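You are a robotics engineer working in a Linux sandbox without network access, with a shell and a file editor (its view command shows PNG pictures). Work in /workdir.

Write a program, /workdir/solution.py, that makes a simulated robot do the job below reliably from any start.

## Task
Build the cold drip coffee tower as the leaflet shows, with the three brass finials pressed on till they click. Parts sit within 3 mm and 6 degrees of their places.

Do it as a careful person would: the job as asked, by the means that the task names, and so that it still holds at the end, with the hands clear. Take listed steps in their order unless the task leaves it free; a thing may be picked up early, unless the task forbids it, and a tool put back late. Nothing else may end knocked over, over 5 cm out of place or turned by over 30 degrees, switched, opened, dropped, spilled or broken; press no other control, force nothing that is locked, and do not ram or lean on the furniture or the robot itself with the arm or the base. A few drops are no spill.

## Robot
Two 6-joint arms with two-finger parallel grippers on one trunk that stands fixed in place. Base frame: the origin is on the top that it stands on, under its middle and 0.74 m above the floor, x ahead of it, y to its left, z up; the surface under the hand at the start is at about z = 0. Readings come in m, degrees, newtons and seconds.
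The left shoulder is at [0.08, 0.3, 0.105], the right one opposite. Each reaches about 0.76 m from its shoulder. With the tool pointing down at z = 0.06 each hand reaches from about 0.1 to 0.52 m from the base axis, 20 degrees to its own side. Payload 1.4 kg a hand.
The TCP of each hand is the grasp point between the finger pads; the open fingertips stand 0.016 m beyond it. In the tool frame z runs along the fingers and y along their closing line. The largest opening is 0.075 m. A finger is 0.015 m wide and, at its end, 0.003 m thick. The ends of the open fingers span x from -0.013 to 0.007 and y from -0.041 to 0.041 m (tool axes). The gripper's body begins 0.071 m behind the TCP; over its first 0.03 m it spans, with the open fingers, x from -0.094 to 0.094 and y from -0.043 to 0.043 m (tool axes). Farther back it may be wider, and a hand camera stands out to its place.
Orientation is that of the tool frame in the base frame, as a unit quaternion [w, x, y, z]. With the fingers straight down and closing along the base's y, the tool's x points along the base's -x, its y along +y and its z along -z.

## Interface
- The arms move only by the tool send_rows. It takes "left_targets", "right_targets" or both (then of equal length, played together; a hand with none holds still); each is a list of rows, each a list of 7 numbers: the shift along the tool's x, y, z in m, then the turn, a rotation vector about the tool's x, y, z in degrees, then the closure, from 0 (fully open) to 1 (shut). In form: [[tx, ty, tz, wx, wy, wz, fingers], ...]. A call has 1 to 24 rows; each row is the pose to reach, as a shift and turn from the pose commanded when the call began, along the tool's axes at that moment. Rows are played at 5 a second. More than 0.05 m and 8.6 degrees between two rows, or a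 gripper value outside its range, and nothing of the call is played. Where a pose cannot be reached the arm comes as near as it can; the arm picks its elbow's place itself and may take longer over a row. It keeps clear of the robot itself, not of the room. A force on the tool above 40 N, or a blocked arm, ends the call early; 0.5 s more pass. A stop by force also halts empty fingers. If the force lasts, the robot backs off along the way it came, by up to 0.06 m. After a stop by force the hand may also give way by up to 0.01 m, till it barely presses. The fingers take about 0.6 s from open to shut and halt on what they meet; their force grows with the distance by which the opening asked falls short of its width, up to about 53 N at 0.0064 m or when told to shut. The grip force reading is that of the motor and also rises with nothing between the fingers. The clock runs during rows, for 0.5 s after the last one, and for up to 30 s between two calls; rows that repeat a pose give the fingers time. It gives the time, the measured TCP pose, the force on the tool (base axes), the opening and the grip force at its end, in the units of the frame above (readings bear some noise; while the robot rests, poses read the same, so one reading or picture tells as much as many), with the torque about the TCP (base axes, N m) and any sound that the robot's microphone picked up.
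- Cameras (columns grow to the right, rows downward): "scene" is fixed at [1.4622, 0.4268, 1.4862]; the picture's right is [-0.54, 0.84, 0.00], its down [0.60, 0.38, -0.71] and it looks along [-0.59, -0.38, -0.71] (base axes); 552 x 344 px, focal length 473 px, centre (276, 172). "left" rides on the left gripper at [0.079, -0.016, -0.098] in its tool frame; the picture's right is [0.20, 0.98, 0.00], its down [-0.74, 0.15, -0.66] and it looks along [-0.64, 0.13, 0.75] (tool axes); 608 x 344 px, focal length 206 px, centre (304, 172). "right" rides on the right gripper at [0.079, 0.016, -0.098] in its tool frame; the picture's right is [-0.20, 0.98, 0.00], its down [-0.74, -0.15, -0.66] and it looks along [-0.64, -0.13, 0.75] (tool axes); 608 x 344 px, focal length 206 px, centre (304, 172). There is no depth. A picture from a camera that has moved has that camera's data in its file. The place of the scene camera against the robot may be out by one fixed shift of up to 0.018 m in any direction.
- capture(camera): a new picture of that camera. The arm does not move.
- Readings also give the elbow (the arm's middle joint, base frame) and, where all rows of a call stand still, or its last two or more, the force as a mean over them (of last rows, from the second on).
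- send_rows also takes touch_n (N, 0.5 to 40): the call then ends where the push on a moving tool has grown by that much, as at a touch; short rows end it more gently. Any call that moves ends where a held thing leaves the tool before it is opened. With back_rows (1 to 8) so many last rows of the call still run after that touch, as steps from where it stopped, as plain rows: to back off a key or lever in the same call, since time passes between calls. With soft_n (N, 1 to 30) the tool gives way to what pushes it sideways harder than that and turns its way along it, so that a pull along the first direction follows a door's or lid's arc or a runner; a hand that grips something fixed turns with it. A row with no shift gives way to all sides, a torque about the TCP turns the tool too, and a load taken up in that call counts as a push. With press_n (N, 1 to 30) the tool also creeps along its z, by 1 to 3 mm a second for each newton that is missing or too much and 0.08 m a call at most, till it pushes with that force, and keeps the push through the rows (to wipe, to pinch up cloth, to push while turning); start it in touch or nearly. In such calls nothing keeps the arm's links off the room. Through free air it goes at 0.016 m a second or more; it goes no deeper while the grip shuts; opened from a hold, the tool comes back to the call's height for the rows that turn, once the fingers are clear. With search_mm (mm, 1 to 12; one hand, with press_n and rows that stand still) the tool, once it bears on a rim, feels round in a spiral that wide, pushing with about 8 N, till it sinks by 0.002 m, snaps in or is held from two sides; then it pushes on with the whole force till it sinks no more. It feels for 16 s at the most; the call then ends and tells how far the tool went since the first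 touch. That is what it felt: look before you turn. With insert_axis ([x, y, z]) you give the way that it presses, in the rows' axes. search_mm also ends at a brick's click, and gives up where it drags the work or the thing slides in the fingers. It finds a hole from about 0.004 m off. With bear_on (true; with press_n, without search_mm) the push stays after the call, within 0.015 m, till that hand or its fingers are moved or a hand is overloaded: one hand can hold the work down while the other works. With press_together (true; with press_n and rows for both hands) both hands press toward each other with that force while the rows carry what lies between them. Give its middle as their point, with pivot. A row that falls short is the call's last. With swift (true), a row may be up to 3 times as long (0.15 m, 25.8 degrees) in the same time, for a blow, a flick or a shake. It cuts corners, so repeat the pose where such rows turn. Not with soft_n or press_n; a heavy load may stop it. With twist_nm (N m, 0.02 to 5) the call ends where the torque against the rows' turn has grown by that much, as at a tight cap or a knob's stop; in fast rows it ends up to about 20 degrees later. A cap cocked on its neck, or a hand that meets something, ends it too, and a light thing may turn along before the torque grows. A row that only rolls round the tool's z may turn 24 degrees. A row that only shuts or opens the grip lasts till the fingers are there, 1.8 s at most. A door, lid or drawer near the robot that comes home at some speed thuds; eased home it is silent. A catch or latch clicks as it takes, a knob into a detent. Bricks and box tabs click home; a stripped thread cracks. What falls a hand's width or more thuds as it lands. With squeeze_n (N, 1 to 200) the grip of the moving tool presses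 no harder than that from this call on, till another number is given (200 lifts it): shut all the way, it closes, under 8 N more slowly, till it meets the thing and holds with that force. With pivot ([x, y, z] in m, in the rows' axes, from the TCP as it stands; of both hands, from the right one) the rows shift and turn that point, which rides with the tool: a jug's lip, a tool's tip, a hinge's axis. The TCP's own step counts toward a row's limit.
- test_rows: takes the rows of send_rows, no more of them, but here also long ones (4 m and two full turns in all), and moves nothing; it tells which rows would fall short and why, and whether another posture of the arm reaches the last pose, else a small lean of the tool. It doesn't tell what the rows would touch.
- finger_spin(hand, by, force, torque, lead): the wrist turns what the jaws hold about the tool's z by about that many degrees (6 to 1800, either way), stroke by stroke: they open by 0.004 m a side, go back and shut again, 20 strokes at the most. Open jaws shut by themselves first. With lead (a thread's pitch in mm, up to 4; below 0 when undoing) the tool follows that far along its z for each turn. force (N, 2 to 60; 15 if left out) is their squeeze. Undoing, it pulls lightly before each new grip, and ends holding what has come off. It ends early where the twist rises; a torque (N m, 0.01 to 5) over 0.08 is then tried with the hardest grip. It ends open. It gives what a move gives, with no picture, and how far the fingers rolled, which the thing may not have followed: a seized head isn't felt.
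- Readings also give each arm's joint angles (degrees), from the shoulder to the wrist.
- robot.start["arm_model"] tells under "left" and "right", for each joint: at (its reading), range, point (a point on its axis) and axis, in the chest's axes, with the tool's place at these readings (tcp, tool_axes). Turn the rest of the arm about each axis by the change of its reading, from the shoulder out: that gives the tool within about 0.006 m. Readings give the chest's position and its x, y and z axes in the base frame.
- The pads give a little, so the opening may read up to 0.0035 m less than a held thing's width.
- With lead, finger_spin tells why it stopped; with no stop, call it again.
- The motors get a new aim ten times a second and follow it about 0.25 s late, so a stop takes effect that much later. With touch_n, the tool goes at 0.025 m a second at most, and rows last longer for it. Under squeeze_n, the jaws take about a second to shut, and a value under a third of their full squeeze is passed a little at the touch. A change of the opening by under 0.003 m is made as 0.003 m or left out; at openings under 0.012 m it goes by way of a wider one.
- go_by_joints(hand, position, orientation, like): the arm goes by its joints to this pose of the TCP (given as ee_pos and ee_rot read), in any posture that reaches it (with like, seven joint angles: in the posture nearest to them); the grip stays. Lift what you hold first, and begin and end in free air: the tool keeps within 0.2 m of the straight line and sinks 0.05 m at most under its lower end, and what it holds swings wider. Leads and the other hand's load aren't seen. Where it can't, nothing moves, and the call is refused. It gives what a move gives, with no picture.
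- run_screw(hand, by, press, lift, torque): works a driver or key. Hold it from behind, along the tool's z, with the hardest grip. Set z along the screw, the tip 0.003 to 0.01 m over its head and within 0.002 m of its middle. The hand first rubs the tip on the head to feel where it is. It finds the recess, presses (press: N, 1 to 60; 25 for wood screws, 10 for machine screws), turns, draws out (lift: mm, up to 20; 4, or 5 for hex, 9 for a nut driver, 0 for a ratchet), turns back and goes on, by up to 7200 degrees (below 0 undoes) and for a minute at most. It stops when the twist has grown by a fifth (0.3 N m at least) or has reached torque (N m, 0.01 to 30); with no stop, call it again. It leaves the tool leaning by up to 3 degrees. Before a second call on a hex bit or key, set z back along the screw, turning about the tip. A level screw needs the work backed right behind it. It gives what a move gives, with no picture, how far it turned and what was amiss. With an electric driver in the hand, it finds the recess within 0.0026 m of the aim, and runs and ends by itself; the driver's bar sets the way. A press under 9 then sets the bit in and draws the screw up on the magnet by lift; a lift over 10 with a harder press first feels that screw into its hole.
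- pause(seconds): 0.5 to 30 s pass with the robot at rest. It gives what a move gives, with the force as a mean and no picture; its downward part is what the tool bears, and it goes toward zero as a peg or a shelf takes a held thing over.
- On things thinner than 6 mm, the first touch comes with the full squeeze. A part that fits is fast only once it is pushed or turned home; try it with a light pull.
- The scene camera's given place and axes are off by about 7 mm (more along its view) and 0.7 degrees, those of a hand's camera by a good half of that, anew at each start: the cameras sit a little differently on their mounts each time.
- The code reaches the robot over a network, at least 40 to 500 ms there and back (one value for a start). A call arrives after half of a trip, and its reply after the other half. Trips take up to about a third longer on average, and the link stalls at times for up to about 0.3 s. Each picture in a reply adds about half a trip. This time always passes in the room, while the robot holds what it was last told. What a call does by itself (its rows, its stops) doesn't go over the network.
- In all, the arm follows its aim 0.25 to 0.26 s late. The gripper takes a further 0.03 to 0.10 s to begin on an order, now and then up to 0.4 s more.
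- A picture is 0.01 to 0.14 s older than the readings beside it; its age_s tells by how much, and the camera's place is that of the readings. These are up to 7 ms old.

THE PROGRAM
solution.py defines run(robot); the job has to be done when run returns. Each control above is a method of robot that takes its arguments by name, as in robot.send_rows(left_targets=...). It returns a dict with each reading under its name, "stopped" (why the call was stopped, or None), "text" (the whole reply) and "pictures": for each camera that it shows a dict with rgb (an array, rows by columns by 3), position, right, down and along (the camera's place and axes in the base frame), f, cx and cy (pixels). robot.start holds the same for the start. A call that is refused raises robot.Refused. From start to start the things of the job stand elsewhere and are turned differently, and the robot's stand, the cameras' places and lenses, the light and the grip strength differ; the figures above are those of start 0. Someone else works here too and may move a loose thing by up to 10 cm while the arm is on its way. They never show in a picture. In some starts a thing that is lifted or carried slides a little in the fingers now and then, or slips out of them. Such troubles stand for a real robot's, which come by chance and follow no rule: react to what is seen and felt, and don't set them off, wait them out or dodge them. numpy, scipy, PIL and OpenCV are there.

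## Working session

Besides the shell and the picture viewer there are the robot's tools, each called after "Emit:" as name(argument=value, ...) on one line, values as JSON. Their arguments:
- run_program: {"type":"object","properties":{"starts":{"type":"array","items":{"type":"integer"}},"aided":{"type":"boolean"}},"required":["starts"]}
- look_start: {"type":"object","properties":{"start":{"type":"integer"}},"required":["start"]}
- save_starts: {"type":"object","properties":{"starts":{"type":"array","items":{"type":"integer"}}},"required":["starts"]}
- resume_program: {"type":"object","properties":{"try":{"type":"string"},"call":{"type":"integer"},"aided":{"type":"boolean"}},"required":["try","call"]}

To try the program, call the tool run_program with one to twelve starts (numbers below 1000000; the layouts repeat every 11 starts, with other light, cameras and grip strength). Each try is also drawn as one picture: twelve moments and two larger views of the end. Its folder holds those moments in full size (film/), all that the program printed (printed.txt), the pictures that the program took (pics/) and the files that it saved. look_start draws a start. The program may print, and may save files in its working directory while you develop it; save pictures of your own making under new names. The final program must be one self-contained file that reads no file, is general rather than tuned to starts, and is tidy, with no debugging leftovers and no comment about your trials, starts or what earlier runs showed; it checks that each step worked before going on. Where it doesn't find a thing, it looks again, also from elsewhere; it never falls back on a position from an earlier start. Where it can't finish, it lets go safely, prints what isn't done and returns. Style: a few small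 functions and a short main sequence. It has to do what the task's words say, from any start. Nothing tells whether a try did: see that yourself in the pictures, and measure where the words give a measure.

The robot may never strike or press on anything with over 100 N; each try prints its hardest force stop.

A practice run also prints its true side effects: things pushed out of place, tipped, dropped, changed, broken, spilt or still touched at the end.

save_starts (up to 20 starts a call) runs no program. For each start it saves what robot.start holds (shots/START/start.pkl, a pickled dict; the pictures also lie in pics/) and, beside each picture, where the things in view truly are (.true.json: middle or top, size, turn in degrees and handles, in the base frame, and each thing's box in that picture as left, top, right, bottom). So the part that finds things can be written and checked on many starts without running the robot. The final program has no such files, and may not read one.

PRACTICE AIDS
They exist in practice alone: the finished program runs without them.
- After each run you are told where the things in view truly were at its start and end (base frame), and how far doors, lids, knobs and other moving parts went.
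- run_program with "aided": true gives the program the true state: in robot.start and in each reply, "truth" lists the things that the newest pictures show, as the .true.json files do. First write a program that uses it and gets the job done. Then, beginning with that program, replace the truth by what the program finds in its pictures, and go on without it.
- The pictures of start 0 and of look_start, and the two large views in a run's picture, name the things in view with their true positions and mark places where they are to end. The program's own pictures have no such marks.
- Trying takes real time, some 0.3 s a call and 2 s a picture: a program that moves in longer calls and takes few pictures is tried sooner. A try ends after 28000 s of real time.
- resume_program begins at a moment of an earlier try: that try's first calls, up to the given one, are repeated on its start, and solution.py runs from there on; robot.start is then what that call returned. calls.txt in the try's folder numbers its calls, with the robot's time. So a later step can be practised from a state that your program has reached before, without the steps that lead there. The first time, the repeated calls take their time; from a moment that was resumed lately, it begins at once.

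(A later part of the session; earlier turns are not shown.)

```bash
cd /workdir; cat src/p9*; cat src/p6*
```

```text
# ---------------------------------------------------------------- the job

# What goes on what; in millimetres, the height of its foot over that of its holder, and how deep it engages.
Step = collections.namedtuple('Step', 'name kind on hole height depth')
STEPS = [
    Step('drip dish', 'drip dish', 'base', None, 19, 5),
    Step('carafe', 'carafe', 'drip dish', None, 3, 13),
    Step('funnel', 'funnel', 'carafe', None, 80, 8),
    *[Step(f'pale post {hole + 1}', 'pale post', 'base', hole, 10, 14) for hole in range(3)],
    Step('lower shelf', 'shelf', 'base', None, 149, 26),
    Step('coffee cylinder', 'coffee cylinder', 'lower shelf', None, -8, 20),
    Step('filter', 'filter', 'coffee cylinder', None, 24, 71),
    Step('spreader', 'spreader', 'coffee cylinder', None, 89, 6),
    *[Step(f'dark post {hole + 1}', 'dark post', 'lower shelf', hole, 12, 14) for hole in range(3)],
    Step('upper shelf', 'shelf', 'lower shelf', None, 127, 22),
    *[Step(f'finial {hole + 1}', 'finial', 'upper shelf', hole, 12, 10) for hole in range(3)],
    Step('globe', 'globe', 'upper shelf', None, -4, 16),
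    Step('lid', 'lid', 'globe', None, 92, 6),
    Step('needle', 'needle', 'lid', None, -87, 104),
]


class Seat:
    """The place where a part belongs, riding on its holder."""

    def __init__(self, kind, holder, offset, depth):
        self.kind, self.holder, self.offset, self.depth = kind, holder, offset, depth
        # How much too high a seated part may seem; a post's height in the fingers is the hardest to see.
        self.slack = 0.008 if 'post' in kind else np.clip(depth / 2, 0.003, 0.0055)

    @property
    def pose(self):
        return self.holder.pose @ self.offset

    @property
    def mouth(self):
        return (self.pose @ shift(z=self.depth))[:3, 3]

    def holds(self, part, height):
        """Whether a part is in the seat, and not beside it, down to about this height."""
        off = misfit(part, self)
        return off[2] < height + self.slack and norm(off[:2]) < 0.0036 + 2 * norm(doubt(part, self))


def roomier(scene, base):
    """The small move of the base, clear of other things, after which the arm is least cramped as it builds."""
    length, heading, angle = np.mgrid[0:0.041:0.004, 0:360:15, -25:26:5].reshape(3, -1)
    moves = turn('z', heading) @ shift(x=length) @ turn('z', angle - heading)
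    middles = ring(base.shape.middle[0], 0, 3)
    moved = norm(carry(moves, middles) - middles, axis=-1).max(1)
    moves, moved = moves[moved < 0.045], moved[moved < 0.045]
    reach = norm((base.pose @ moves[:, None] @ [np.eye(4), *HOLES])[..., :2, 3] - SHOULDER, axis=-1)
    gap = np.concatenate([scene.gap(base, base.pose @ some) for some in np.array_split(moves, 50)])
    merit = np.minimum(reach[:, 1:].min(1), 0.19) + 0.5 * np.minimum(reach[:, 0], 0.235) - 0.15 * moved
    return moves[np.argmax(merit - 2 * np.maximum(0.02 - gap, 0))]


def drag(scene, base, move):
    """Takes the base by the web on its leading side and draws it over the table; returns what is left of the move."""
    arm = scene.worker = scene.arms['right']
    space, options = open_space(scene, arm, 'base', base), []
    for spin, side, tilt in itertools.product(spins('base'), (90, -90), GRIPS['base'].tilts):
        hold = spin @ grasp('base', side, tilt)
        tools = [shift(z=z) @ base.pose @ end @ hold for end in (np.eye(4), move) for z in (0, 0.025)]
        ease, leading = space.ease(np.array([tools]))[0], unit(hold[:2, 3]) @ unit(move[:2, 3])
        options.append((min(ease, 1) + 0.3 * leading - 0.005 * tilt - 9 * (ease <= 0), hold))
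    merit, hold = max(options, key=lambda option: option[0])
    say('drag', merit, base.pose[:3, 3], to_twist(move))
    take_hold(scene, base, hold)
    start, goal = base.pose, base.pose @ move
    for share in np.linspace(0, 1, 2 + int(apart(start, goal) / 0.005))[1:]:
        eased = start @ from_twist(share * to_twist(move)) @ shift(z=0.003)
        settle(scene, arm, arm.fingers, eased @ hold, 0.004 if share < 1 else 0.002)
        say('dragging', round(share, 2), (to_twist(inv(goal @ hold) @ arm.pose) * 1000).round(1), arm.reply['right_ft_force'], arm.opening, (arm.command - arm.joints).round(1))
    push(scene, arm, goal[:3, 3], np.zeros(3))
    base.put(scene.belief, goal, spread(6, 0, 0, 6))
    let_go(scene, base)
    shares = observe(scene, base)
    say('dragged', shares.get(base), start[:3, 3], base.pose[:3, 3], to_twist(inv(goal) @ base.pose))
    return inv(base.pose) @ goal


def make_room(scene, seat):
    """Draws the base a little away from the right shoulder if need be, and numbers its holes, the nearest last."""
    base, move = seat.holder, roomier(scene, seat.holder)
    for _ in range(2):
        if apart(move, np.eye(4)) > 0.004:
            if scene.worker.load:
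                set_down(scene, seat)
            move = drag(scene, base, move)
    base.rest = base.rest @ min(spins('base'), key=lambda spin: norm((base.pose @ spin @ HOLES[2])[:2, 3] - SHOULDER))
    scene.site = base.pose


def seat_for(scene, step):
    offset = shift(z=step.height * MM) @ (np.eye(4) if step.hole is None else HOLES[step.hole])
    return Seat(step.kind, next(thing for thing in scene.things if thing.built == step.on), offset, step.depth * MM)


def build(scene, step):
    """Puts the step's part in its place, going on from wherever an earlier attempt has left things."""
    seat = seat_for(scene, step)
    parts = [thing for thing in scene.every(step.kind) if not thing.built]
    for thing in [seat.holder, *parts]:
        if not thing.known:
            relocate(scene, thing.root)
    park(scene, scene.arms['left'])
    if step is STEPS[0] and (scene.site is None or apart(seat.holder.pose, scene.site) > 0.02):
        make_room(scene, seat)
    if not scene.worker.load:
        pick(scene, *choose(scene, [part for part in parts if part.hints][:1] or parts, seat))
    part = scene.worker.load
    place(scene, part, seat)
    part.built = step.name


def build_up_to(scene, number):
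    """Builds a step, and before it any earlier one whose part has gone missing."""
    for step in STEPS[:number + 1]:
        if not any(thing.built == step.name for thing in scene.things):
            build(scene, step)


def persist(scene, name, attempts, action, *arguments):
    """Tries an action until it works, drawing the hand back after each failure; returns whether it did."""
    for arm in scene.arms.values():
        arm.setbacks = []
    for attempt in range(attempts):
        scene.failures = attempt
        try:
            action(scene, *arguments)
            return True
        except (Trouble, ValueError, scene.robot.Refused) as trouble:
            print(f'{name}: {trouble}')
            say('TROUBLE', name, trouble, _tb.format_exc() if isinstance(trouble, ValueError) else '')
        arm = scene.worker
        arm.setbacks.append(arm.true_joints)
        arm.loosen(3)
        with contextlib.suppress(Trouble, scene.robot.Refused):
            if not arm.load:
                set_jaws(scene, arm, arm.opening + 0.016 * (arm.closure == 1))
            withdraw(scene)
        if scene.knocks >= 3:
            break
    return False


def empty_hand(scene, step):
    """Lays down what the hand holds or, where that has failed, returns it to its place in the rack."""
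    part = scene.worker.load
    if part and scene.failures and part.stocked is not None:
        place(scene, part, Seat(part.kind, scene.every('rack')[0], part.stocked, 0.018))
    elif part:
        set_down(scene, seat_for(scene, step))


def assemble(scene):
    """Takes the steps in their order for as long as they work; returns what is left undone."""
    undone = []
    for number, step in enumerate(STEPS):
        if any(thing.built == step.name for thing in scene.things): continue  # DEV
        dev_step(scene, number, step)  # DEV
        if not persist(scene, step.name, 8, build_up_to, number):
            persist(scene, 'laying down', 3, empty_hand, step)
            return undone + [later.name for later in STEPS[number:]]
        part = next(thing for thing in scene.things if thing.built == step.name)
        if step.kind == 'finial' and not persist(scene, step.name, 3, press_home, part):
            undone.append('pressing ' + step.name)
    return undone


def run(robot):
    scene = Scene(robot)
    for hand, arm in scene.arms.items():
        View(scene, arm, robot.start['pictures'][hand]).fit(arm.fingers)
    undone = assemble(scene) if persist(scene, 'survey', 3, survey) else [step.name for step in STEPS]
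    for arm in scene.arms.values():
        persist(scene, 'parking', 3, park, arm)
    print('Not done: ' + ', '.join(undone) if undone else 'The tower is built.')
# ---------------------------------------------------------------- moving

BACKLASH = np.array([0.17, 0.32, 0.36, 0.28, 0.2, 0.18])  # command that friction swallows when a joint reverses
FULL_OPENING = 0.075
PARKED = np.array([-20, -25, 65, 78, 90, 0])


def row_length(arm, joints):
    """The steps between true postures, each as a share of the longest row that is used.

    Folded or stretched far, the links stand many degrees off their readings, and that can change only slowly.
    """
    tools = forward(arm.hand, joints)[6]
    spin = np.degrees(Rotation.from_matrix((inv(tools[:-1]) @ tools[1:])[:, :3, :3]).magnitude())
    stride, creep = (abs(np.diff(angles, axis=0)).max(1) for angles in (joints, arm.physical(joints) - joints))
    length = norm(np.diff(tools[:, :3, 3], axis=0), axis=1)
    return np.max([length / 0.045, spin / 7.5, stride / 11, creep / 0.9], axis=0)


def send(scene, arm, commands):
    """Plays a list of joint commands as rows, and raises if the arm is stopped or cannot follow."""
    line = np.array([arm.command, *commands])
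    lengths = row_length(arm, line - arm.joints + arm.true_joints)
    line = np.concatenate([np.linspace(start, end, 2 + int(length))[1:]
                           for start, end, length in zip(line, line[1:], lengths)])
    for batch in np.split(line, range(24, len(line), 24)):
        twists = map(to_twist, inv(forward(arm.hand, arm.command)[6]) @ forward(arm.hand, batch)[6])
        rows = [[*twist[:3].tolist(), *np.degrees(twist[3:]).tolist(), arm.closure] for twist in twists]
        reply = scene.reply = scene.robot.send_rows(**{arm.hand + '_targets': rows})
        for step in np.diff([arm.command, *batch], axis=0):
            arm.way = np.where(abs(step) > 0.02, np.sign(step), arm.way)
        scene.stand_as(reply)
        halted = reply['stopped'] or 'out of reach' in reply['text'] and 'the arm fell short'
        arm.command = arm.joints if halted else batch[-1]
        scene.clicks += any(sound in str(reply.get('heard')) for sound in ('snap', 'click'))
        scene.knocks += any(cause in str(reply['stopped']) for cause in ('outside', 'force'))
        if arm.load and arm.opening < 0.5 * arm.width:
            arm.load.lose()
            arm.load, halted = None, 'the part has slipped out of the fingers'
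        if halted:
            arm.adrift = True
            raise Trouble(halted)
    return reply


def renew_command(scene, arm):
    """A stop leaves the command only roughly known. This commands the arm outright to where it stands."""
    position, orientation, like = (scene.reply[arm.hand + name] for name in ('_ee_pos', '_ee_rot', '_joint angles'))
    with contextlib.suppress(scene.robot.Refused):
        scene.reply = scene.robot.go_by_joints(hand=arm.hand, position=position, orientation=orientation, like=like)
        arm.command, arm.adrift = arm.joints, False
        scene.stand_as(scene.reply)
        say('renewed', (arm.command - arm.joints).round(1))


def travel(scene, arm, goal):
    """Takes the arm to a posture by a free way, slowly near both ends."""
    if arm.adrift and arm.headroom(arm.true_joints).min() > 4:
        renew_command(scene, arm)
    path = route(Space(scene, arm), arm.true_joints, goal)
    fine = np.concatenate([between(start, end, 0.002)[1:] for start, end in zip(path, path[1:])])
    step = row_length(arm, np.array([path[0], *fine]))
    pace = np.minimum(0.22 + 0.3 * np.minimum(step.cumsum(), step.sum() - step.cumsum()), 0.8)
    rows = np.flatnonzero(np.diff(np.floor((step / pace).cumsum())))
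    lag = arm.command - arm.joints - arm.way * BACKLASH / 2
    arm.loosen(1)
    send(scene, arm, [arm.reading_for(fine[row]) + lag * (1 - row / len(fine)) for row in [*rows, len(fine) - 1]])


def park(scene, arm):
    """Folds the arm up high, turned to where it is clear of things."""
    postures = PARKED + np.outer(np.array([0, -25, 25, -50, 50]) - 40 * (arm.hand == 'right'), np.eye(6)[0])
    travel(scene, arm, postures[Space(scene, arm).gaps(postures)[0].argmax()])


def straight(arm, twist, shares):
    """The postures at these shares of a straight move of the tool, and the longest stride of a joint among them."""
    line = arm.reach(np.array([arm.pose @ from_twist(twist * share) for share in shares]))
    stride = abs(np.diff([arm.true_joints, *line], axis=0)).max()
    if not stride < 25 or norm(twist[3:]) > np.radians(30):
        raise Unreachable('out of reach')
    return line, stride


def glide(scene, arm, tool, pace=0.008):
    """Moves the tool straight to a frame near by, allowing for the joints' friction.

    Where the joints have far to turn for it, they get more rows, and time to come to rest.
    """
    twist = to_twist(inv(arm.pose) @ tool)
    count = 1 + int(max(norm(twist[:3]), 0.15 * norm(twist[3:])) / pace)
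    line, stride = straight(arm, twist, np.linspace(0, 1, count + 1)[1:])
    if stride > 3:
        line, _ = straight(arm, twist, [*np.linspace(0, 1, int(count * stride / 1.5) + 1)[1:], 1, 1])
    change = line - arm.true_joints
    reverses = (abs(change[-1]) > 0.12) & (np.sign(change[-1]) != arm.way)
    commands = arm.command + change + reverses * np.sign(change[-1]) * BACKLASH
    return send(scene, arm, np.clip(commands, LIMITS[0] + 0.1, LIMITS[1] - 0.1))


def come_to_rest(scene, arm):
    """Waits while the tool is far from its command and still moves, as it may when the elbow is nearly straight."""
    for _ in range(3):
        before = arm.pose
        if apart(*forward(arm.hand, np.array([arm.command, arm.joints]))[6]) > 0.006:
            send(scene, arm, [arm.command] * 3)
            say('resting', round(1000 * apart(before, arm.pose), 1), (arm.command - arm.joints).round(1))
        if apart(before, arm.pose) < 0.001:
            break


def settle(scene, arm, thing, goal, within, pace=0.008):
    """Glides until the fingers, or what they hold, are believed to stand in the goal frame; returns the rest.

    After a glide that has overshot, the next is shortened in proportion.
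    """
    last = np.zeros(3)
    for glides_left in (3, 2, 1, 0):
        hold = inv(thing.pose) @ arm.pose
        aim = arm.relieved(goal @ hold, goal) @ inv(hold)
        rest, step = apart(thing.pose, aim), (aim - thing.pose)[:3, 3]
        if rest < within or not glides_left:
            return rest
        share = 1 / np.clip(1 - step @ last / (last @ last + MM ** 2), 1, 2.5)
        last, tool = share * step, thing.pose @ from_twist(share * to_twist(inv(thing.pose) @ aim)) @ hold
        if norm(glide(scene, arm, tool, pace)[arm.hand + '_ft_force']) > 20:
            push(scene, arm, goal[:3, 3], np.zeros(3))
            raise Trouble('something is in the way')
        come_to_rest(scene, arm)


def yielding(arm, joints, point, force):
    """How many degrees each soft joint gives as the tool presses on a point with this force."""
    return np.r_[force, np.cross(point, force)] @ joint_twists(arm.hand, arm.frames(joints)) / STIFFNESS


def push(scene, arm, point, force):
    """Sets the command so far beyond the readings that the tool presses on a point with this force."""
    command = np.clip(arm.joints + yielding(arm, arm.true_joints, point, force), LIMITS[0] + 0.1, LIMITS[1] - 0.1)
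    return send(scene, arm, np.linspace(arm.command, command, 3 + int(abs(command - arm.command).max() / 2))[1:])


def set_jaws(scene, arm, opening):
    arm.closure = float(np.clip(1 - opening / FULL_OPENING, 0, 1))
    send(scene, arm, [arm.command] * 2)


def look(scene, arm):
    return View(scene, arm, scene.robot.capture(camera=arm.hand)['pictures'][arm.hand])
```

View /workdir/v/a.png

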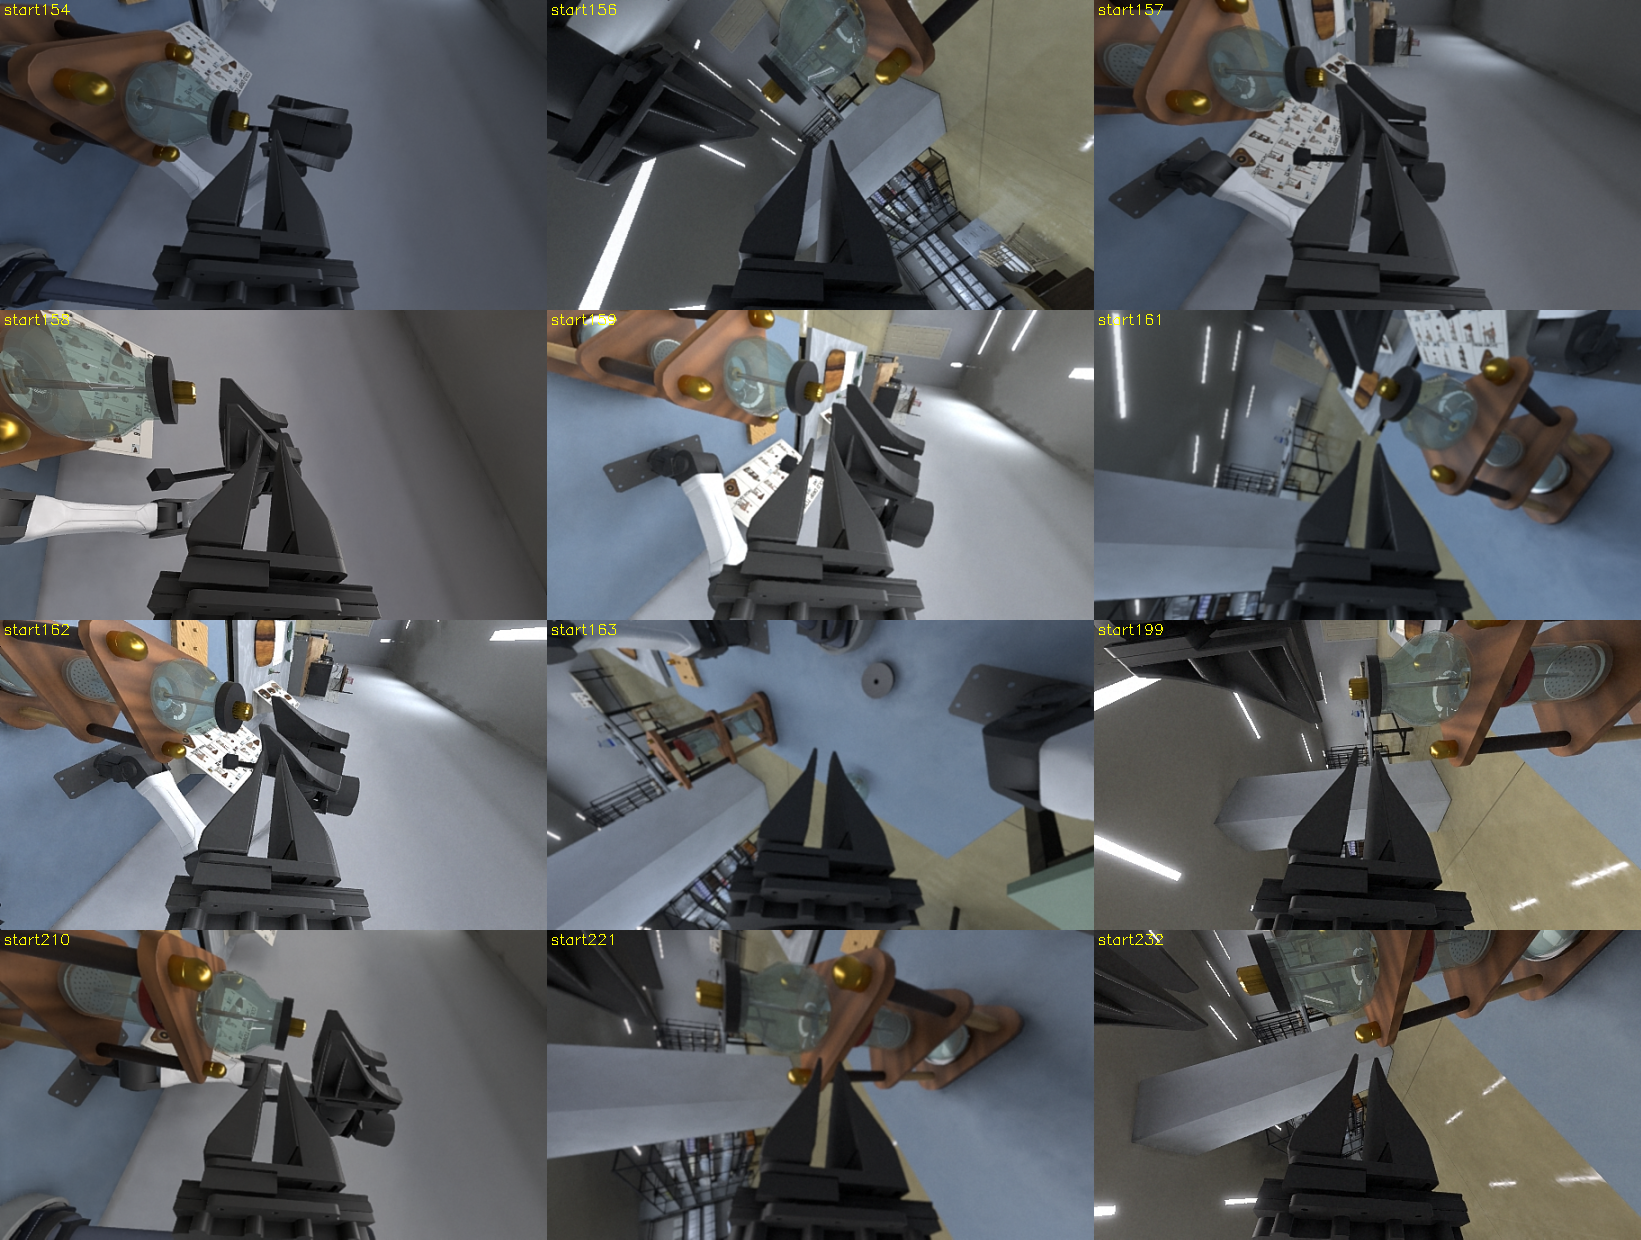

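```bash
cd /workdir; sed -n 205,285p runs/075_start157/say.txt | cut -c1-190; echo ----; tail -32 runs/075_start163/say.txt | cut -c1-200
```

```text
[568 935s 1044r] resting 0.4 [ 0.5  0.  -1.  -0.4  0.1  0.4]
[571 936s 1049r] near [ nan 0.78 0.9  0.86] [ 0.6 -0.6 26.9] 0.2 sd [0.3 0.3 0.2] lag [ 0.4 -0.1 -0.9 -0.5 -0.1  0.3]
[574 938s 1053r] near [ nan 0.8  0.9  0.83] [-0.3 -0.3 25.6] 0.1 sd [0.3 0.3 0.2] lag [ 0.4 -0.1 -0.5 -0.6 -0.   0.4]
[577 941s 1060r] down [0.1  0.86 0.92 0.85] [-0.4 -0.2  9.3] 0.2 sd [0.3 0.3 0.2] lag [ 0.4 -0.3 -0.2 -0.9  0.1  0.6]
[580 944s 1066r] down [0.27 0.86 0.93 0.84] [-0.2  0.2 -0.6] 0.2 sd [0.3 0.3 0.2] lag [ 0.5 -0.1 -0.3 -0.8  0.1  0.5]
[585 949s 1072r] after [ nan 0.84 0.93 0.77] [-0.3  0.1 -1.4] 0.7 sd [0.3 0.3 0.2] lag [0.4 0.1 0.  0.3 0.5 0.4]
[585 949s 1072r] STEP finial 1
[586 956s 1077r] choose finial [48.      1.0434  0.9946] [ 0.3123 -0.7084  0.0218] 1
[589 963s 1081r] pick [1.   0.97] [-2.5 -2.2 43.9  7.7 15.8 16.2]
[591 965s 1083r] pick [1.   0.95] [ 0.4 -0.2 14.5 -7.4 -3.8 -9.3]
[594 969s 1085r] closed 0.0202 [-0.3 -0.2  0.2 -0.9  0.3  0.9]
[596 970s 1087r] lifted 0.0202 0.77 [ 0.1 -0.3  0.9  3.9  4.1 -5.1]
[601 984s 1099r] hover [0.93 0.81 0.98 0.73] [-0.6  0.7 31.5] 0.5 sd [0.8 0.5 0.2] lag [ 0.3  0.  -0.5  0.1  0.4  0.2]
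[606 989s 1105r] near [0.9  0.72 0.94 0.86] [ 0.9  0.4 14. ] 0.7 sd [0.4 0.3 0.1] lag [ 0.2  0.1 -0.5 -0.5  0.3  0.1]
[611 992s 1107r] near [0.94 0.72 0.92 0.69] [-0.6  0.2 13.3] 0.5 sd [0.3 0.2 0.1] lag [ 0.6  0.2 -0.6 -0.   0.5  0.5]
[614 995s 1113r] down [0.71 0.62 0.52 0.54] [2.5 2.1 9.5] 1.8 sd [0.4 0.3 0.2] lag [ 0.2  0.1  0.9  0.7 -0.2  0.1]
[624 1011s 1128r] near [0.9  0.61 0.93 0.5 ] [-0.4  0.8 13. ] 0.1 sd [0.5 0.3 0.2] lag [ 0.   0.1 -0.6 -0.1 -0.1  0. ]
[629 1015s 1132r] near [0.92 0.69 0.91 0.7 ] [-2.4 -1.2 13.2] 0.3 sd [0.5 0.3 0.2] lag [ 0.2  0.1 -0.4 -0.4  0.   0.2]
[634 1019s 1137r] near [0.93 0.87 0.89 0.7 ] [-0.3 -1.6 14.4] 0.2 sd [0.5 0.3 0.1] lag [ 0.3 -0.1  0.  -0.6  0.   0.1]
[637 1022s 1141r] down [0.71 0.43 0.48 0.7 ] [1.5 0.9 8.7] 2.7 sd [0.6 0.4 0.2] lag [ 0.3  0.1  0.9  0.7 -0.2  0. ]
[644 1028s 1147r] slide? [0.44 0.51 0.47 0.49 0.29 0.18 0.04 0.09] 3.6
[644 1028s 1147r] near [0.91 0.59 0.84 0.7 ] [ 0.8 -2.7 13.3] 4.4 sd [0.7 0.3 0.2] lag [ 0.3  0.2 -0.5 -0.1  0.2  0.5]
[648 1032s 1151r] near [0.91 0.7  0.89 0.6 ] [ 1.2 -0.1 14.6] 1.5 sd [0.6 0.3 0.1] lag [ 0.4  0.  -0.3 -0.5  0.5  0.1]
[653 1036s 1154r] near [0.91 0.5  0.85 0.7 ] [ 0.3 -1.1 13.7] 0.4 sd [0.5 0.3 0.1] lag [ 0.6  0.1 -0.7  0.1  0.7  0.3]
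[656 1039s 1158r] down [0.73 0.68 0.65 0.7 ] [ 1.4 -0.3  8.5] 2.7 sd [0.6 0.4 0.2] lag [0.5 0.5 0.2 1.3 0.5 0.4]
[664 1046s 1165r] near [0.9  0.6  0.67 0.6 ] [ 0.6 -0.  13.5] 0.1 sd [0.5 0.3 0.1] lag [ 0.4 -0.1 -0.4 -0.3  0.3  0.1]
[668 1050s 1168r] near [0.94 0.59 0.76 0.5 ] [-0.5 -0.6 13.6] 0.2 sd [0.5 0.3 0.1] lag [ 0.3  0.1 -0.2 -0.5  0.3  0.3]
[673 1053s 1172r] near [0.9 0.5 0.9 0.7] [-1.  -0.4 13.5] 0.6 sd [0.5 0.3 0.1] lag [ 0.5 -0.3  0.1 -0.4  0.5  0.4]
[676 1056s 1176r] down [0.72 0.56 0.58 0.7 ] [1.7 2.1 9.2] 2.9 sd [0.6 0.4 0.2] lag [ 0.2  0.2  0.6  1.  -0.1  0.4]
[683 1063s 1185r] near [0.87 0.52 0.77 0.5 ] [-0.9  0.8 13.5] 0.2 sd [0.5 0.3 0.2] lag [ 0.6 -0.  -0.6  0.1  0.7  0.5]
[688 1067s 1188r] near [0.88 0.57 0.84 0.6 ] [-2.9  0.1 14.1] 0.3 sd [0.5 0.3 0.2] lag [ 0.4 -0.1 -0.2 -0.7  0.2  0.2]
[691 1069s 1191r] near [0.84 0.54 0.92 0.6 ] [-3.6 -1.1 13.9] 0.4 sd [0.5 0.4 0.2] lag [ 0.2 -0.2 -0.2 -0.7  0.3  0.4]
[694 1072s 1196r] down [0.68 0.73 0.71 0.7 ] [-1.2  0.7  9.4] 2.9 sd [0.6 0.4 0.2] lag [0.4 0.4 0.4 1.1 0.3 0.6]
[702 1079s 1205r] near [0.86 0.64 0.77 0.6 ] [-1.9 -2.7 13.2] 0.1 sd [0.5 0.4 0.2] lag [ 0.6 -0.3  0.2 -0.7  0.6  0.1]
[705 1081s 1209r] near [0.87 0.63 0.85 0.7 ] [-3.5 -3.4 13.6] 0.2 sd [0.5 0.4 0.2] lag [ 0.7 -0.1 -0.2 -0.1  1.   0.5]
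[708 1085s 1214r] down [0.69 0.74 0.47 0.5 ] [-1.2 -0.8  8.9] 3.5 sd [0.6 0.4 0.2] lag [ 0.4  0.7  0.3  1.7 -0.1  0.1]
[714 1090s 1222r] near [0.79 0.63 0.76 0.6 ] [ 1.2 -3.4 13.8] 0.5 sd [0.6 0.3 0.2] lag [ 0.3 -0.2 -0.1 -0.4  0.2  0. ]
[719 1094s 1227r] near [0.91 0.72 0.81 0.7 ] [-2.4 -2.6 15.4] 0.2 sd [0.5 0.4 0.1] lag [ 0.5 -0.  -0.3 -0.4  0.3  0.3]
[722 1097s 1230r] near [0.91 0.68 0.86 0.7 ] [-1.6 -3.9 14. ] 0.2 sd [0.5 0.3 0.1] lag [ 0.2  0.  -0.4 -0.2 -0.1  0.1]
[725 1100s 1235r] down [0.7  0.54 0.7  0.7 ] [ 0.3 -2.1  8.8] 2.6 sd [0.6 0.4 0.2] lag [0.4 0.6 0.2 1.3 0.3 0.3]
[733 1107s 1243r] near [0.87 0.57 0.72 0.6 ] [ 3.9 -0.8 14.6] 0.2 sd [0.6 0.4 0.2] lag [ 0.7 -0.1 -0.7  0.1  0.3  0.3]
[738 1111s 1246r] near [0.84 0.61 0.87 0.6 ] [ 0.6 -0.5 13.4] 0.3 sd [0.5 0.3 0.1] lag [ 0.7  0.1 -0.2 -0.5  0.6  0.6]
[741 1114s 1252r] down [0.71 0.64 0.54 0.7 ] [1.6 1.4 8.8] 2.7 sd [0.6 0.4 0.2] lag [0.6 0.1 0.7 1.2 0.5 0.3]
[749 1122s 1261r] near [0.9  0.64 0.56 0.4 ] [ 0.5  2.8 13.2] 0.3 sd [0.6 0.4 0.2] lag [ 0.5 -0.  -0.6  0.1  0.4  0.6]
[754 1126s 1267r] near [0.87 0.6  0.74 0.6 ] [-0.3  0.3 16.4] 0.2 sd [0.6 0.4 0.1] lag [ 0.6 -0.1 -0.2 -0.3  0.2  0.2]
[759 1130s 1270r] near [0.92 0.62 0.87 0.7 ] [-2.4  0.9 14.7] 0.3 sd [0.5 0.3 0.1] lag [ 0.6  0.2 -0.5 -0.3  0.5  0.2]
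[762 1133s 1276r] down [0.76 0.5  0.55 0.7 ] [0.6 2.9 8.8] 2.6 sd [0.6 0.4 0.2] lag [0.5 0.2 0.9 0.8 0.2 0.3]
[769 1140s 1285r] near [0.92 0.59 0.56 0.4 ] [-3.1  1.1 15.3] 0.2 sd [0.6 0.4 0.2] lag [ 0.5  0.1 -0.5 -0.1  0.2  0.3]
[774 1144s 1290r] near [0.9  0.68 0.79 0.6 ] [-3.   0.7 14.5] 0.2 sd [0.6 0.4 0.2] lag [ 0.4  0.1 -0.5 -0.1  0.2  0.3]
[779 1148s 1296r] near [0.89 0.72 0.86 0.6 ] [-4.9 -0.6 15.3] 0.7 sd [0.5 0.4 0.2] lag [ 0.  -0.1 -0.4 -0.3 -0.1 -0. ]
[782 1151s 1301r] down [0.68 0.64 0.77 0.5 ] [-3.4  0.1  9.6] 2.7 sd [0.6 0.4 0.2] lag [0.4 0.5 0.3 1.  0.2 0.4]
[789 1158s 1307r] near [0.87 0.52 0.83 0.6 ] [-2.6 -2.9 13.9] 0.1 sd [0.5 0.4 0.2] lag [ 0.6 -0.  -0.4 -0.2  0.6  0.5]
[794 1162s 1311r] near [0.8  0.67 0.86 0.5 ] [-4.7 -2.7 12.7] 0.1 sd [0.5 0.4 0.2] lag [ 0.4  0.1 -0.4 -0.3  0.2  0.3]
[797 1165s 1315r] down [0.68 0.57 0.66 0.6 ] [-2.5 -1.5  9.1] 2.6 sd [0.6 0.4 0.2] lag [ 0.6 -0.1  0.9  0.5  0.4  0.5]
[804 1171s 1322r] near [0.92 0.7  0.71 0.6 ] [-0.5 -3.4 14.5] 0.2 sd [0.6 0.4 0.2] lag [ 0.5  0.3 -0.7 -0.1  0.6  0.2]
[807 1173s 1325r] near [0.85 0.61 0.84 0.7 ] [-2.3 -4.4 14.9] 0.2 sd [0.6 0.4 0.2] lag [ 0.5 -0.2 -0.4 -0.3  0.6  0.3]
[810 1176s 1330r] down [0.78 0.69 0.62 0.6 ] [ 0.1 -3.2  9.6] 2.8 sd [0.6 0.4 0.2] lag [ 0.3  0.4  0.3  1.1  0.1 -0. ]
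[818 1184s 1339r] near [0.85 0.68 0.66 0.6 ] [ 2.9 -2.7 13.1] 0.2 sd [0.6 0.4 0.2] lag [ 0.4  0.  -0.5 -0.1  0.3  0.3]
[821 1186s 1342r] near [0.87 0.64 0.82 0.6 ] [ 0.5 -1.9 14. ] 0.2 sd [0.5 0.3 0.1] lag [ 0.3 -0.2 -0.3  0.1  0.2  0.3]
[824 1189s 1349r] down [0.67 0.74 0.62 0.7 ] [ 1.2 -0.6  9. ] 2.5 sd [0.6 0.4 0.2] lag [ 0.3 -0.   0.8  0.8  0.  -0.1]
[828 1195s 1420r] free place 92 3.019994009895251
[828 1195s 1443r] TROUBLE finial 1 no free way for the arm 
[835 1243s 1465r] hover [0.84 0.77 0.95 0.91] [-0.5 -2.5 30.5] 2.9 sd [0.8 0.6 0.2] lag [ 0.1 -0.2 -0.1 -0.5 -0.4 -0. ]
[839 1248s 1468r] near [0.75 0.9  0.92 0.75] [ 1.  -0.6 14.5] 0.4 sd [0.4 0.3 0.2] lag [ 0.2 -0.3 -0.1 -0.7 -0.1  0.5]
[844 1252s 1472r] near [0.87 0.87 0.89 0.83] [-0.1  0.2 14. ] 0.1 sd [0.4 0.3 0.1] lag [ 0.6 -0.1  0.1 -0.4  0.2  0.5]
[847 1254s 1476r] down [0.91 0.79 0.91 0.8 ] [0.8 0.3 1.8] 0.8 sd [0.4 0.3 0.2] lag [ 0.5 -0.2  0.3 -0.3  0.1  0.4]
[851 1259s 1479r] after [0.85 0.85 0.91 0.94] [0.6 0.2 2.1] 0.3 sd [0.2 0.2 0.2] lag [ 0.4 -0.  -0.2  0.2  0.1  0.2]
[851 1259s 1480r] pressing [50.     27.9539  0.8427]
[854 1264s 1482r] pick [ nan 0.97] [ 1.9 -1.5 42.3  5.6 -4.1 -6.2]
[856 1266s 1484r] pick [ nan 0.88] [ 0.2  0.8 14.9  6.1 -4.4  0.8]
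[858 1269s 1485r] closed 0.0202 [-1.4 -0.6  0.4 -5.8  5.5 -0.2]
[859 1271s 1487r] press 5 [2.0, -0.9, 7.3] [ 358.7 -291.8  307.3] [  2.5 -15.7  88.2  68.4  91.   -1.5] [ 0.3  1.1  1.2  4.5  0.  -0. ]
[860 1272s 1489r] press 10 [-0.4, -0.1, 8.3] [ 358.1 -291.   304.9] [  2.2 -14.7  89.7  73.1  91.   -1.6] [0.  2.  2.5 9.  0.3 0. ]
[861 1273s 1490r] press 14 [0.5, -0.5, 12.8] [ 358.6 -291.3  302.6] [  2.2 -13.8  90.9  77.   90.6  -1.7] [ 0.2  2.7  3.5 12.9  0.2  0. ]
[862 1275s 1492r] TEXT heard: snap
[862 1275s 1492r] press 17 [1.2, -0.9, 16.1] [ 358.4 -291.5  299.8] [  2.  -12.9  91.9  79.5  90.4  -1.8] [ 0.1  3.4  4.3 15.2  0.1 -0.2]
[867 1283s 1500r] STEP finial 2
[869 1290s 1502r] choose finial [55.      1.0781  1.0233] [ 0.3608 -0.7127  0.0218] 0
[873 1299s 1506r] pick [0.94 0.92] [ 1.9 -6.3 45.2 -4.6  5.9 24.7]
[876 1302s 1507r] pick [0.92 0.93] [ -0.6   1.5  14.8   7.1  -3.4 -15.4]
[880 1307s 1509r] closed 0.0202 [-1.4  0.6  1.8 -0.8  7.1  2.1]
----
[543 860s 991r] find fini:0.41@0.255,-0.624,0.032 L87 fini:0.39@0.272,-0.619,0.010 L87 fini:0.33@0.269,-0.615,0.032 L87 fini:0.32@0.270,-0.620,0.022 L0 fini:0.29@0.263,-0.620,0.000 L0 fini:0.28@0.272,
[575 942s 1131r] find fini:0.42@0.278,-0.620,0.032 L87 fini:0.41@0.278,-0.362,0.035 L87 fini:0.34@0.209,-0.228,0.297 L87 fini:0.33@0.244,-0.322,0.171 L87 fini:0.32@0.257,-0.334,0.035 L87 fini:0.30@0.2
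[577 978s 1141r] find fini:0.48@0.278,-0.620,0.032 L87 fini:0.39@0.252,-0.623,0.032 L87 fini:0.33@0.277,-0.619,0.032 L91* fini:0.27@0.252,-0.623,0.029 L87*
[578 979s 1143r] choose finial [55.      0.4718  0.9847] [ 0.2779 -0.6215  0.0317] 87
[581 984s 1144r] pick [0.5 0.5] [ -5.6 -29.4  -1.6   5.6 -13.4   5.1]
[583 985s 1145r] pick [0.56 0.56] [ -1.2 -11.2  -0.6  -0.5  -1.6   4.1]
[585 988s 1146r] closed 0.0 [-1.  -0.2  1.1 -3.   1.7 -5.8]
[587 990s 1147r] TROUBLE finial 1 the fingers have missed the finial 
[599 1006s 1167r] find fini:0.42@0.095,-0.650,0.022 L0 fini:0.41@0.281,-0.744,0.032 L87 fini:0.40@0.098,-0.648,0.022 L0 fini:0.34@0.274,-0.737,0.021 L1 fini:0.33@0.264,-0.637,0.032 L87 fini:0.30@0.104
[631 1092s 1296r] find fini:0.47@0.291,-0.363,0.025 L0 fini:0.47@0.282,-0.369,0.035 L87 fini:0.43@0.176,-0.631,0.010 L87 fini:0.42@0.192,-0.626,0.010 L87 fini:0.42@0.278,-0.363,0.035 L87 fini:0.40@0.0
[632 1122s 1304r] TROUBLE finial 1 there is no way to hold the finial 
[647 1159s 1341r] find fini:0.39@0.267,-0.344,0.035 L87 fini:0.36@0.259,-0.331,0.025 L0 fini:0.34@0.278,-0.353,0.025 L0 fini:0.33@0.204,-0.224,0.171 L87 fini:0.31@0.263,-0.340,0.035 L87 fini:0.30@0.25
[677 1238s 1483r] find fini:0.63@0.296,-0.363,0.025 L0 fini:0.37@0.104,-0.639,0.010 L87 fini:0.36@0.079,-0.629,0.022 L0 fini:0.35@0.083,-0.634,0.022 L0 fini:0.35@0.094,-0.629,0.032 L87 fini:0.34@0.276
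[678 1269s 1492r] TROUBLE finial 1 there is no way to hold the finial 
[692 1300s 1520r] find fini:0.31@0.316,-0.343,0.025 L0 fini:0.30@0.263,-0.334,0.171 L87 fini:0.29@0.301,-0.366,0.025 L0 fini:0.27@0.263,-0.335,0.035 L87 fini:0.26@0.245,-0.306,0.171 L87 fini:0.26@0.32
[725 1390s 1612r] find fini:0.43@0.091,-0.637,0.032 L87 fini:0.40@0.240,-0.621,0.010 L87 fini:0.40@0.163,-0.635,0.010 L87 fini:0.34@0.097,-0.646,0.022 L0 fini:0.34@0.297,-0.365,0.025 L0 fini:0.33@0.20
[727 1425s 1622r] find fini:0.41@0.090,-0.638,0.032 L87 fini:0.34@0.094,-0.661,0.032 L87 fini:0.15@0.091,-0.637,0.029 L86* fini:0.07@0.094,-0.662,0.031 L90*
[727 1425s 1622r] TROUBLE finial 1 the finial is not to be found 
[742 1463s 1646r] find fini:0.36@0.220,-0.285,0.025 L0 fini:0.34@0.305,-0.368,0.035 L87 fini:0.30@0.227,-0.290,0.035 L87 fini:0.30@0.234,-0.301,0.025 L0 fini:0.28@0.281,-0.354,0.035 L87 fini:0.27@0.32
[775 1549s 1740r] find fini:0.53@0.292,-0.363,0.025 L0 fini:0.44@0.219,-0.222,0.297 L87 fini:0.39@0.259,-0.614,0.010 L87 fini:0.36@0.264,-0.618,0.000 L0 fini:0.35@0.099,-0.627,0.022 L0 fini:0.31@0.179
[776 1580s 1751r] TROUBLE finial 1 there is no way to hold the finial 
[791 1618s 1779r] find fini:0.38@0.273,-0.352,0.035 L87 fini:0.30@0.289,-0.364,0.025 L0 fini:0.29@0.286,-0.357,0.025 L0 fini:0.29@0.266,-0.344,0.170 L87 fini:0.26@0.273,-0.343,0.161 L0 fini:0.26@0.290
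[822 1705s 1862r] find fini:0.50@0.092,-0.638,0.032 L87 fini:0.48@0.092,-0.635,0.032 L87 fini:0.42@0.291,-0.371,0.035 L87 fini:0.39@0.274,-0.355,0.035 L87 fini:0.39@0.298,-0.361,0.025 L0 fini:0.39@0.2
[825 1742s 1872r] find fini:0.50@0.088,-0.640,0.032 L87 fini:0.41@0.096,-0.663,0.032 L87 fini:0.04@0.088,-0.640,0.028 L87* fini:0.02@0.096,-0.663,0.030 L88*
[826 1743s 1873r] choose finial [90.      0.0344  0.816 ] [ 0.0879 -0.6395  0.0317] 87
[830 1752s 1877r] pick [0.52 0.52] [-23.8 -22.4   5.7  18.8 -19.7  -5.7]
[833 1754s 1878r] pick [0.42 0.42] [-7.9 -9.8  1.3  3.4 -2.  -2.4]
[838 1759s 1880r] closed 0.0 [ 0.6  1.  -1.4 -5.6  0.7 -1.8]
[840 1762s 1881r] TROUBLE finial 1 the fingers have missed the finial 
[852 1779s 1894r] find fini:0.40@0.088,-0.638,0.032 L87 fini:0.38@0.088,-0.637,0.032 L87 fini:0.35@0.106,-0.758,0.022 L0 fini:0.35@0.190,-0.631,0.010 L87 fini:0.27@0.277,-0.615,0.010 L87 fini:0.26@0.0
[882 1855s 1970r] find fini:0.47@0.292,-0.364,0.025 L0 fini:0.47@0.283,-0.371,0.035 L87 fini:0.45@0.214,-0.226,0.035 L87 fini:0.38@0.088,-0.637,0.032 L87 fini:0.38@0.087,-0.637,0.032 L87 fini:0.35@0.2
[883 1886s 1977r] TROUBLE finial 1 there is no way to hold the finial 
```

```bash
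cd /workdir; grep -n -A8 "STEP finial 1" runs/075_start163/say.txt | cut -c1-220; for r in 221 232 199 210; do echo == $r; grep -A14 "STEP needle" runs/075_start$r/say.txt | cut -c1-230; done; cat /tmp/q9.py
```

```text
199:[515 814s 937r] STEP finial 1
200-[517 822s 944r] choose finial [55.      1.0474  0.9776] [ 0.2644 -0.7374  0.0211] 1
201-[521 831s 951r] pick [0.81 0.93] [ 0.8 -2.8 42.7  0.4  8.  -6.9]
202-[523 833s 953r] pick [0.86 0.93] [-0.7  0.3 17.8 -1.4  3.9  0.4]
203-[527 837s 956r] closed 0.0203 [ 0.   1.1 -0.6  6.5  1.7 -1.5]
204-[529 839s 959r] lifted 0.0203 0.78 [ -0.6   0.    0.2  11.9  15.4 -19.3]
205-[530 841s 962r] STOPPED stopped in row 7 (right hand): the held thing left the tool; the commanded pose is now the measured one
206-[530 841s 962r] TROUBLE finial 1 the part has slipped out of the fingers 
207-[531 843s 964r] TEXT heard: thud, thud, thud, thud
== 221
[816 1339s 1372r] STEP needle
[818 1348s 1376r] choose needle [84.      1.1758  0.4135] [ 0.1083 -0.6869  0.0033] 1
[822 1358s 1382r] pick [ nan 0.74] [  0.8  -5.4  33.5  -4.2  25.7 -16.6]
[824 1360s 1383r] pick [nan 0.9] [ -0.6   1.9  13.5   5.4  12.4 -10.2]
[826 1362s 1384r] closed 0.0183 [  1.7  -1.1   0.1  -2.6 -10.6   1.6]
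[828 1366s 1386r] STOPPED stopped in row 9 (right hand): the arm was blocked; the commanded pose is now the measured one
[828 1366s 1386r] TROUBLE needle stopped in row 9 (right hand): the arm was blocked; the commanded pose is now the measured one 
[831 1370s 1388r] renewed [ 0.1  0.   0.  -0.8  0.   0. ]
[838 1393s 1407r] hover [ nan 0.54 0.95 0.92] [  7.   -6.  125.1] 3.3 sd [1.9 5.3 1.5] lag [ 0.5  0.6 -1.6 -0.1  0.3 -0.3]
[843 1400s 1414r] near [ nan 0.53 0.86 0.89] [ -4.9   1.6 111.1] 0.8 sd [1.  2.8 1.3] lag [ 0.6  0.7 -2.2  1.3  0.6  0.9]
[847 1409s 1422r] near2 [ nan 0.53 0.73 0.82] [ -4.2   1.3 112.3] 1.2 sd [0.7 1.  0.6] lag [ 0.7  0.5 -1.3  0.8  0.7  0.7]
[852 1414s 1430r] near [ nan 0.47 0.79 0.88] [ -2.4  -0.1 108.2] 0.3 sd [0.9 1.4 0.7] lag [-0.2 -0.6  0.3 -1.1 -0.4 -0.5]
[856 1424s 1442r] near2 [ nan 0.54 0.95 0.81] [  0.4   1.4 109. ] 0.4 sd [0.6 0.7 0.5] lag [-0.2 -0.5  0.3 -1.1 -0.4 -0.3]
[861 1428s 1450r] near [ nan 0.53 0.98 0.77] [ -1.3   1.7 109.2] 0.2 sd [0.7 0.9 0.7] lag [ 0.5  0.5 -1.4  1.2  0.5  0.9]
[865 1438s 1459r] near2 [ nan 0.55 0.91 0.85] [ -0.2   0.3 110.7] 0.9 sd [0.4 0.7 0.5] lag [ 0.5  0.5 -1.4  1.1  0.5  0.9]
== 232
[796 1241s 1349r] STEP needle
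[798 1249s 1353r] choose needle [84.      1.1796  0.4876] [ 0.1186 -0.6889  0.0038] 2
[802 1260s 1358r] pick [ nan 0.67] [-0.8  1.6 36.8  1.   1.3 11.8]
[804 1261s 1359r] pick [ nan 0.82] [ 1.6  1.3 15.2  3.9  0.7 -4.4]
[807 1264s 1360r] closed 0.0189 [ 0.6 -0.7 -0.5 -0.  -1.7 -1.9]
[809 1269s 1362r] STOPPED stopped in row 9 (right hand): the arm was blocked; the commanded pose is now the measured one
[809 1269s 1362r] TROUBLE needle stopped in row 9 (right hand): the arm was blocked; the commanded pose is now the measured one 
[810 1271s 1364r] STOPPED stopped in row 6 (right hand): the arm was blocked; the commanded pose is now the measured one
[812 1272s 1364r] renewed [ 0.1  0.   0.  -0.7 -0.1  0.1]
[819 1296s 1380r] hover [ nan 0.54 0.89 0.87] [ 12.5  -1.3 125.4] 4.5 sd [1.4 2.9 0.9] lag [-1.   0.   0.1 -1.  -1.   0.3]
[821 1301s 1383r] resting 3.4 [-0.4 -0.2 -0.5  0.5 -0.2  0.3]
[825 1304s 1387r] near [ nan 0.5  0.87 0.63] [ -6.6   6.6 109. ] 1.2 sd [1.1 2.3 1.2] lag [-0.5 -0.  -0.5 -0.2 -0.2 -0.1]
[828 1310s 1395r] near2 [ nan 0.54 0.82 0.7 ] [-10.2   8.3 108.8] 2.0 sd [0.6 0.8 0.6] lag [-0.6 -0.2 -0.3 -0.2 -0.3 -0.1]
[831 1317s 1399r] resting 8.4 [-0.4 -0.1  0.1 -0.4 -0.1  0.2]
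[834 1318s 1403r] slide? [0.54 0.56 0.5  0.56 0.2  0.53 0.15 0.17] 1.9
== 199
[833 1273s 1376r] STEP needle
[835 1282s 1380r] choose needle [84.     1.181  0.484] [ 0.1077 -0.6844  0.0034] 2
[839 1292s 1386r] pick [ nan 0.46] [  1.   -5.6  37.4   3.8   4.3 -22.9]
[841 1294s 1387r] pick [ nan 0.66] [-0.9  4.5 14.9 12.3  6.6 -2.3]
[844 1297s 1389r] closed 0.0183 [ 0.4  0.1 -0.5  3.7  1.5 -2.7]
[847 1301s 1391r] rise 29.8 1.0 [0.0, 1.0, -1.2]
[849 1303s 1393r] lifted 0.0183 0.79 [ 0.9 -0.2 -0.6  0.5  3.8  0.4]
[856 1324s 1411r] hover [ nan 0.62 0.95 0.78] [ 13.2  -2.1 131.3] 3.6 sd [0.7 2.4 1.3] lag [-1.3  0.8 -1.7 -0.2 -1.4  0.2]
[859 1332s 1415r] resting 1.3 [-1.3  0.3 -0.7 -1.7 -1.  -1.3]
[862 1332s 1420r] near [ nan 0.67 0.89 0.68] [ -4.3   3.  113. ] 0.7 sd [0.4 2.  0.9] lag [-0.9  0.4 -1.2  0.5 -0.8  0.7]
[866 1342s 1429r] near2 [ nan 0.69 0.98 0.87] [ -1.1   2.7 109.2] 2.9 sd [0.6 0.7 0.5] lag [-0.9  0.4 -1.1  0.  -0.8  0.5]
[871 1346s 1437r] near [ nan 0.6  0.98 0.91] [ -0.9   1.6 106.1] 0.9 sd [0.8 0.8 0.7] lag [-1.6  0.2 -1.3 -0.5 -1.4 -0.5]
[876 1350s 1444r] near [ nan 0.62 0.95 0.88] [ -1.6  -0.2 107. ] 1.1 sd [0.9 0.8 0.8] lag [-1.  -0.1 -0.1 -1.  -0.7 -0.6]
[880 1360s 1452r] near2 [ nan 0.62 0.79 0.78] [ -1.4  -0.1 108. ] 0.2 sd [0.2 0.5 0.3] lag [-1.  -0.1 -0.2 -1.  -0.7 -0.6]
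[883 1363s 1458r] down [ nan 0.64 0.67 0.77] [-3.8 -0.2 95.1] 1.9 sd [0.5 1.1 0.5] lag [-0.4  0.9 -1.9  1.1 -0.1  0.5]
== 210
[776 1458s 1390r] STEP needle
[778 1468s 1394r] choose needle [84.     1.183  0.608] [ 0.1113 -0.6866  0.0036] 2
[782 1480s 1400r] pick [ nan 0.65] [ -5.2  -6.   36.2  -5.5  11.  -12.3]
[785 1483s 1402r] pick [ nan 0.77] [ 0.3  2.7 14.4  8.   8.9 -1.8]
[787 1486s 1403r] closed 0.018 [ 0.6  0.8  0.2 -2.3 -6.   1.8]
[791 1493s 1407r] rise 28.4 1.3 [-0.2, -2.2, -2.7]
[793 1494s 1409r] lifted 0.018 0.75 [ 0.4 -0.4 -0.3 -0.6  2.8  7. ]
[800 1516s 1428r] hover [ nan 0.57 1.   0.83] [  8.2  -0.4 129.1] 2.5 sd [1.1 2.5 1.3] lag [ 0.1 -0.9  0.8 -1.4 -0.1 -0.3]
[805 1524s 1434r] near [ nan 0.6  0.85 0.82] [ -5.5   4.8 110.1] 0.6 sd [0.9 2.1 1. ] lag [-0.5 -0.  -1.2  0.6 -0.5  0.3]
[809 1534s 1445r] near2 [ nan 0.63 0.84 0.88] [ -1.5   3.3 110.6] 0.7 sd [0.6 1.1 0.5] lag [-0.5 -0.  -0.9  0.3 -0.5  0.3]
[813 1540s 1453r] near [ nan 0.54 0.87 0.89] [ -1.9   0.4 108.3] 0.7 sd [0.8 1.7 0.6] lag [ 0.4 -0.9  1.1 -1.4  0.7 -0.3]
[817 1552s 1464r] near2 [ nan 0.57 0.95 0.83] [ -1.5   1.6 108.4] 0.3 sd [0.4 0.5 0.4] lag [ 0.4 -1.   1.2 -1.4  0.7 -0.4]
[822 1558s 1468r] near [ nan 0.57 0.98 0.9 ] [ -0.2  -0.2 109.1] 0.1 sd [0.7 0.8 0.7] lag [ 0.6 -0.8  1.2 -0.6  0.8  0.4]
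[825 1562s 1474r] down [ nan 0.7  0.93 0.87] [-1.2  2.  92.2] 1.2 sd [1.  1.1 0.9] lag [-0.1 -0.6  0.3 -0.7 -0.   0.1]
[828 1566s 1484r] down [0.45 0.57 0.97 0.7 ] [ 1.8 -1.4 58.5] 1.0 sd [0.3 0.2 0.3] lag [ 0.2 -0.9  0.7 -1.2  0.2 -0.6]
import sys; sys.path.insert(0,'/workdir/dev')
from lib import *
from lib import _restore
def J(r,h='right'): return np.array(r[h+'_joint angles'])[[0,1,3,4,5,6]]
run,c0,lo,hi=sys.argv[1],*map(int,sys.argv[2:5])
L=pickle.load(open(f'runs/{run}/log.pkl','rb')); a=None
for c in range(lo,hi+1):
    name,kw,r=L[c-c0]
    f=glob.glob(f'runs/{run}/snap/{c:03d}_*.pkl')
    if f:
        a=_restore(pickle.load(open(f[0],'rb'))).arms['right']; C=forward('right',a.command)[6]
    if 'right_targets' not in kw or a is None: continue
    T=np.array([C@from_twist(np.r_[x[:3],np.radians(x[3:6])]) for x in kw['right_targets']]); C=T[-1]
    a.read(r); cmd=inverse('right',T[-1]); real=a.physical(a.true_joints)
    print(c,len(T),'cmd',cmd.round(1),'read',a.joints,'real',real.round(1),'oh',round(1000*overhang(a.joints)),round(1000*overhang(a.true_joints)),round(1000*overhang(real)),(a.pose[:3,3]*1000).round(0),r['right_ft_force'],'SHORT' if 'short' in r['text'] else '')
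```

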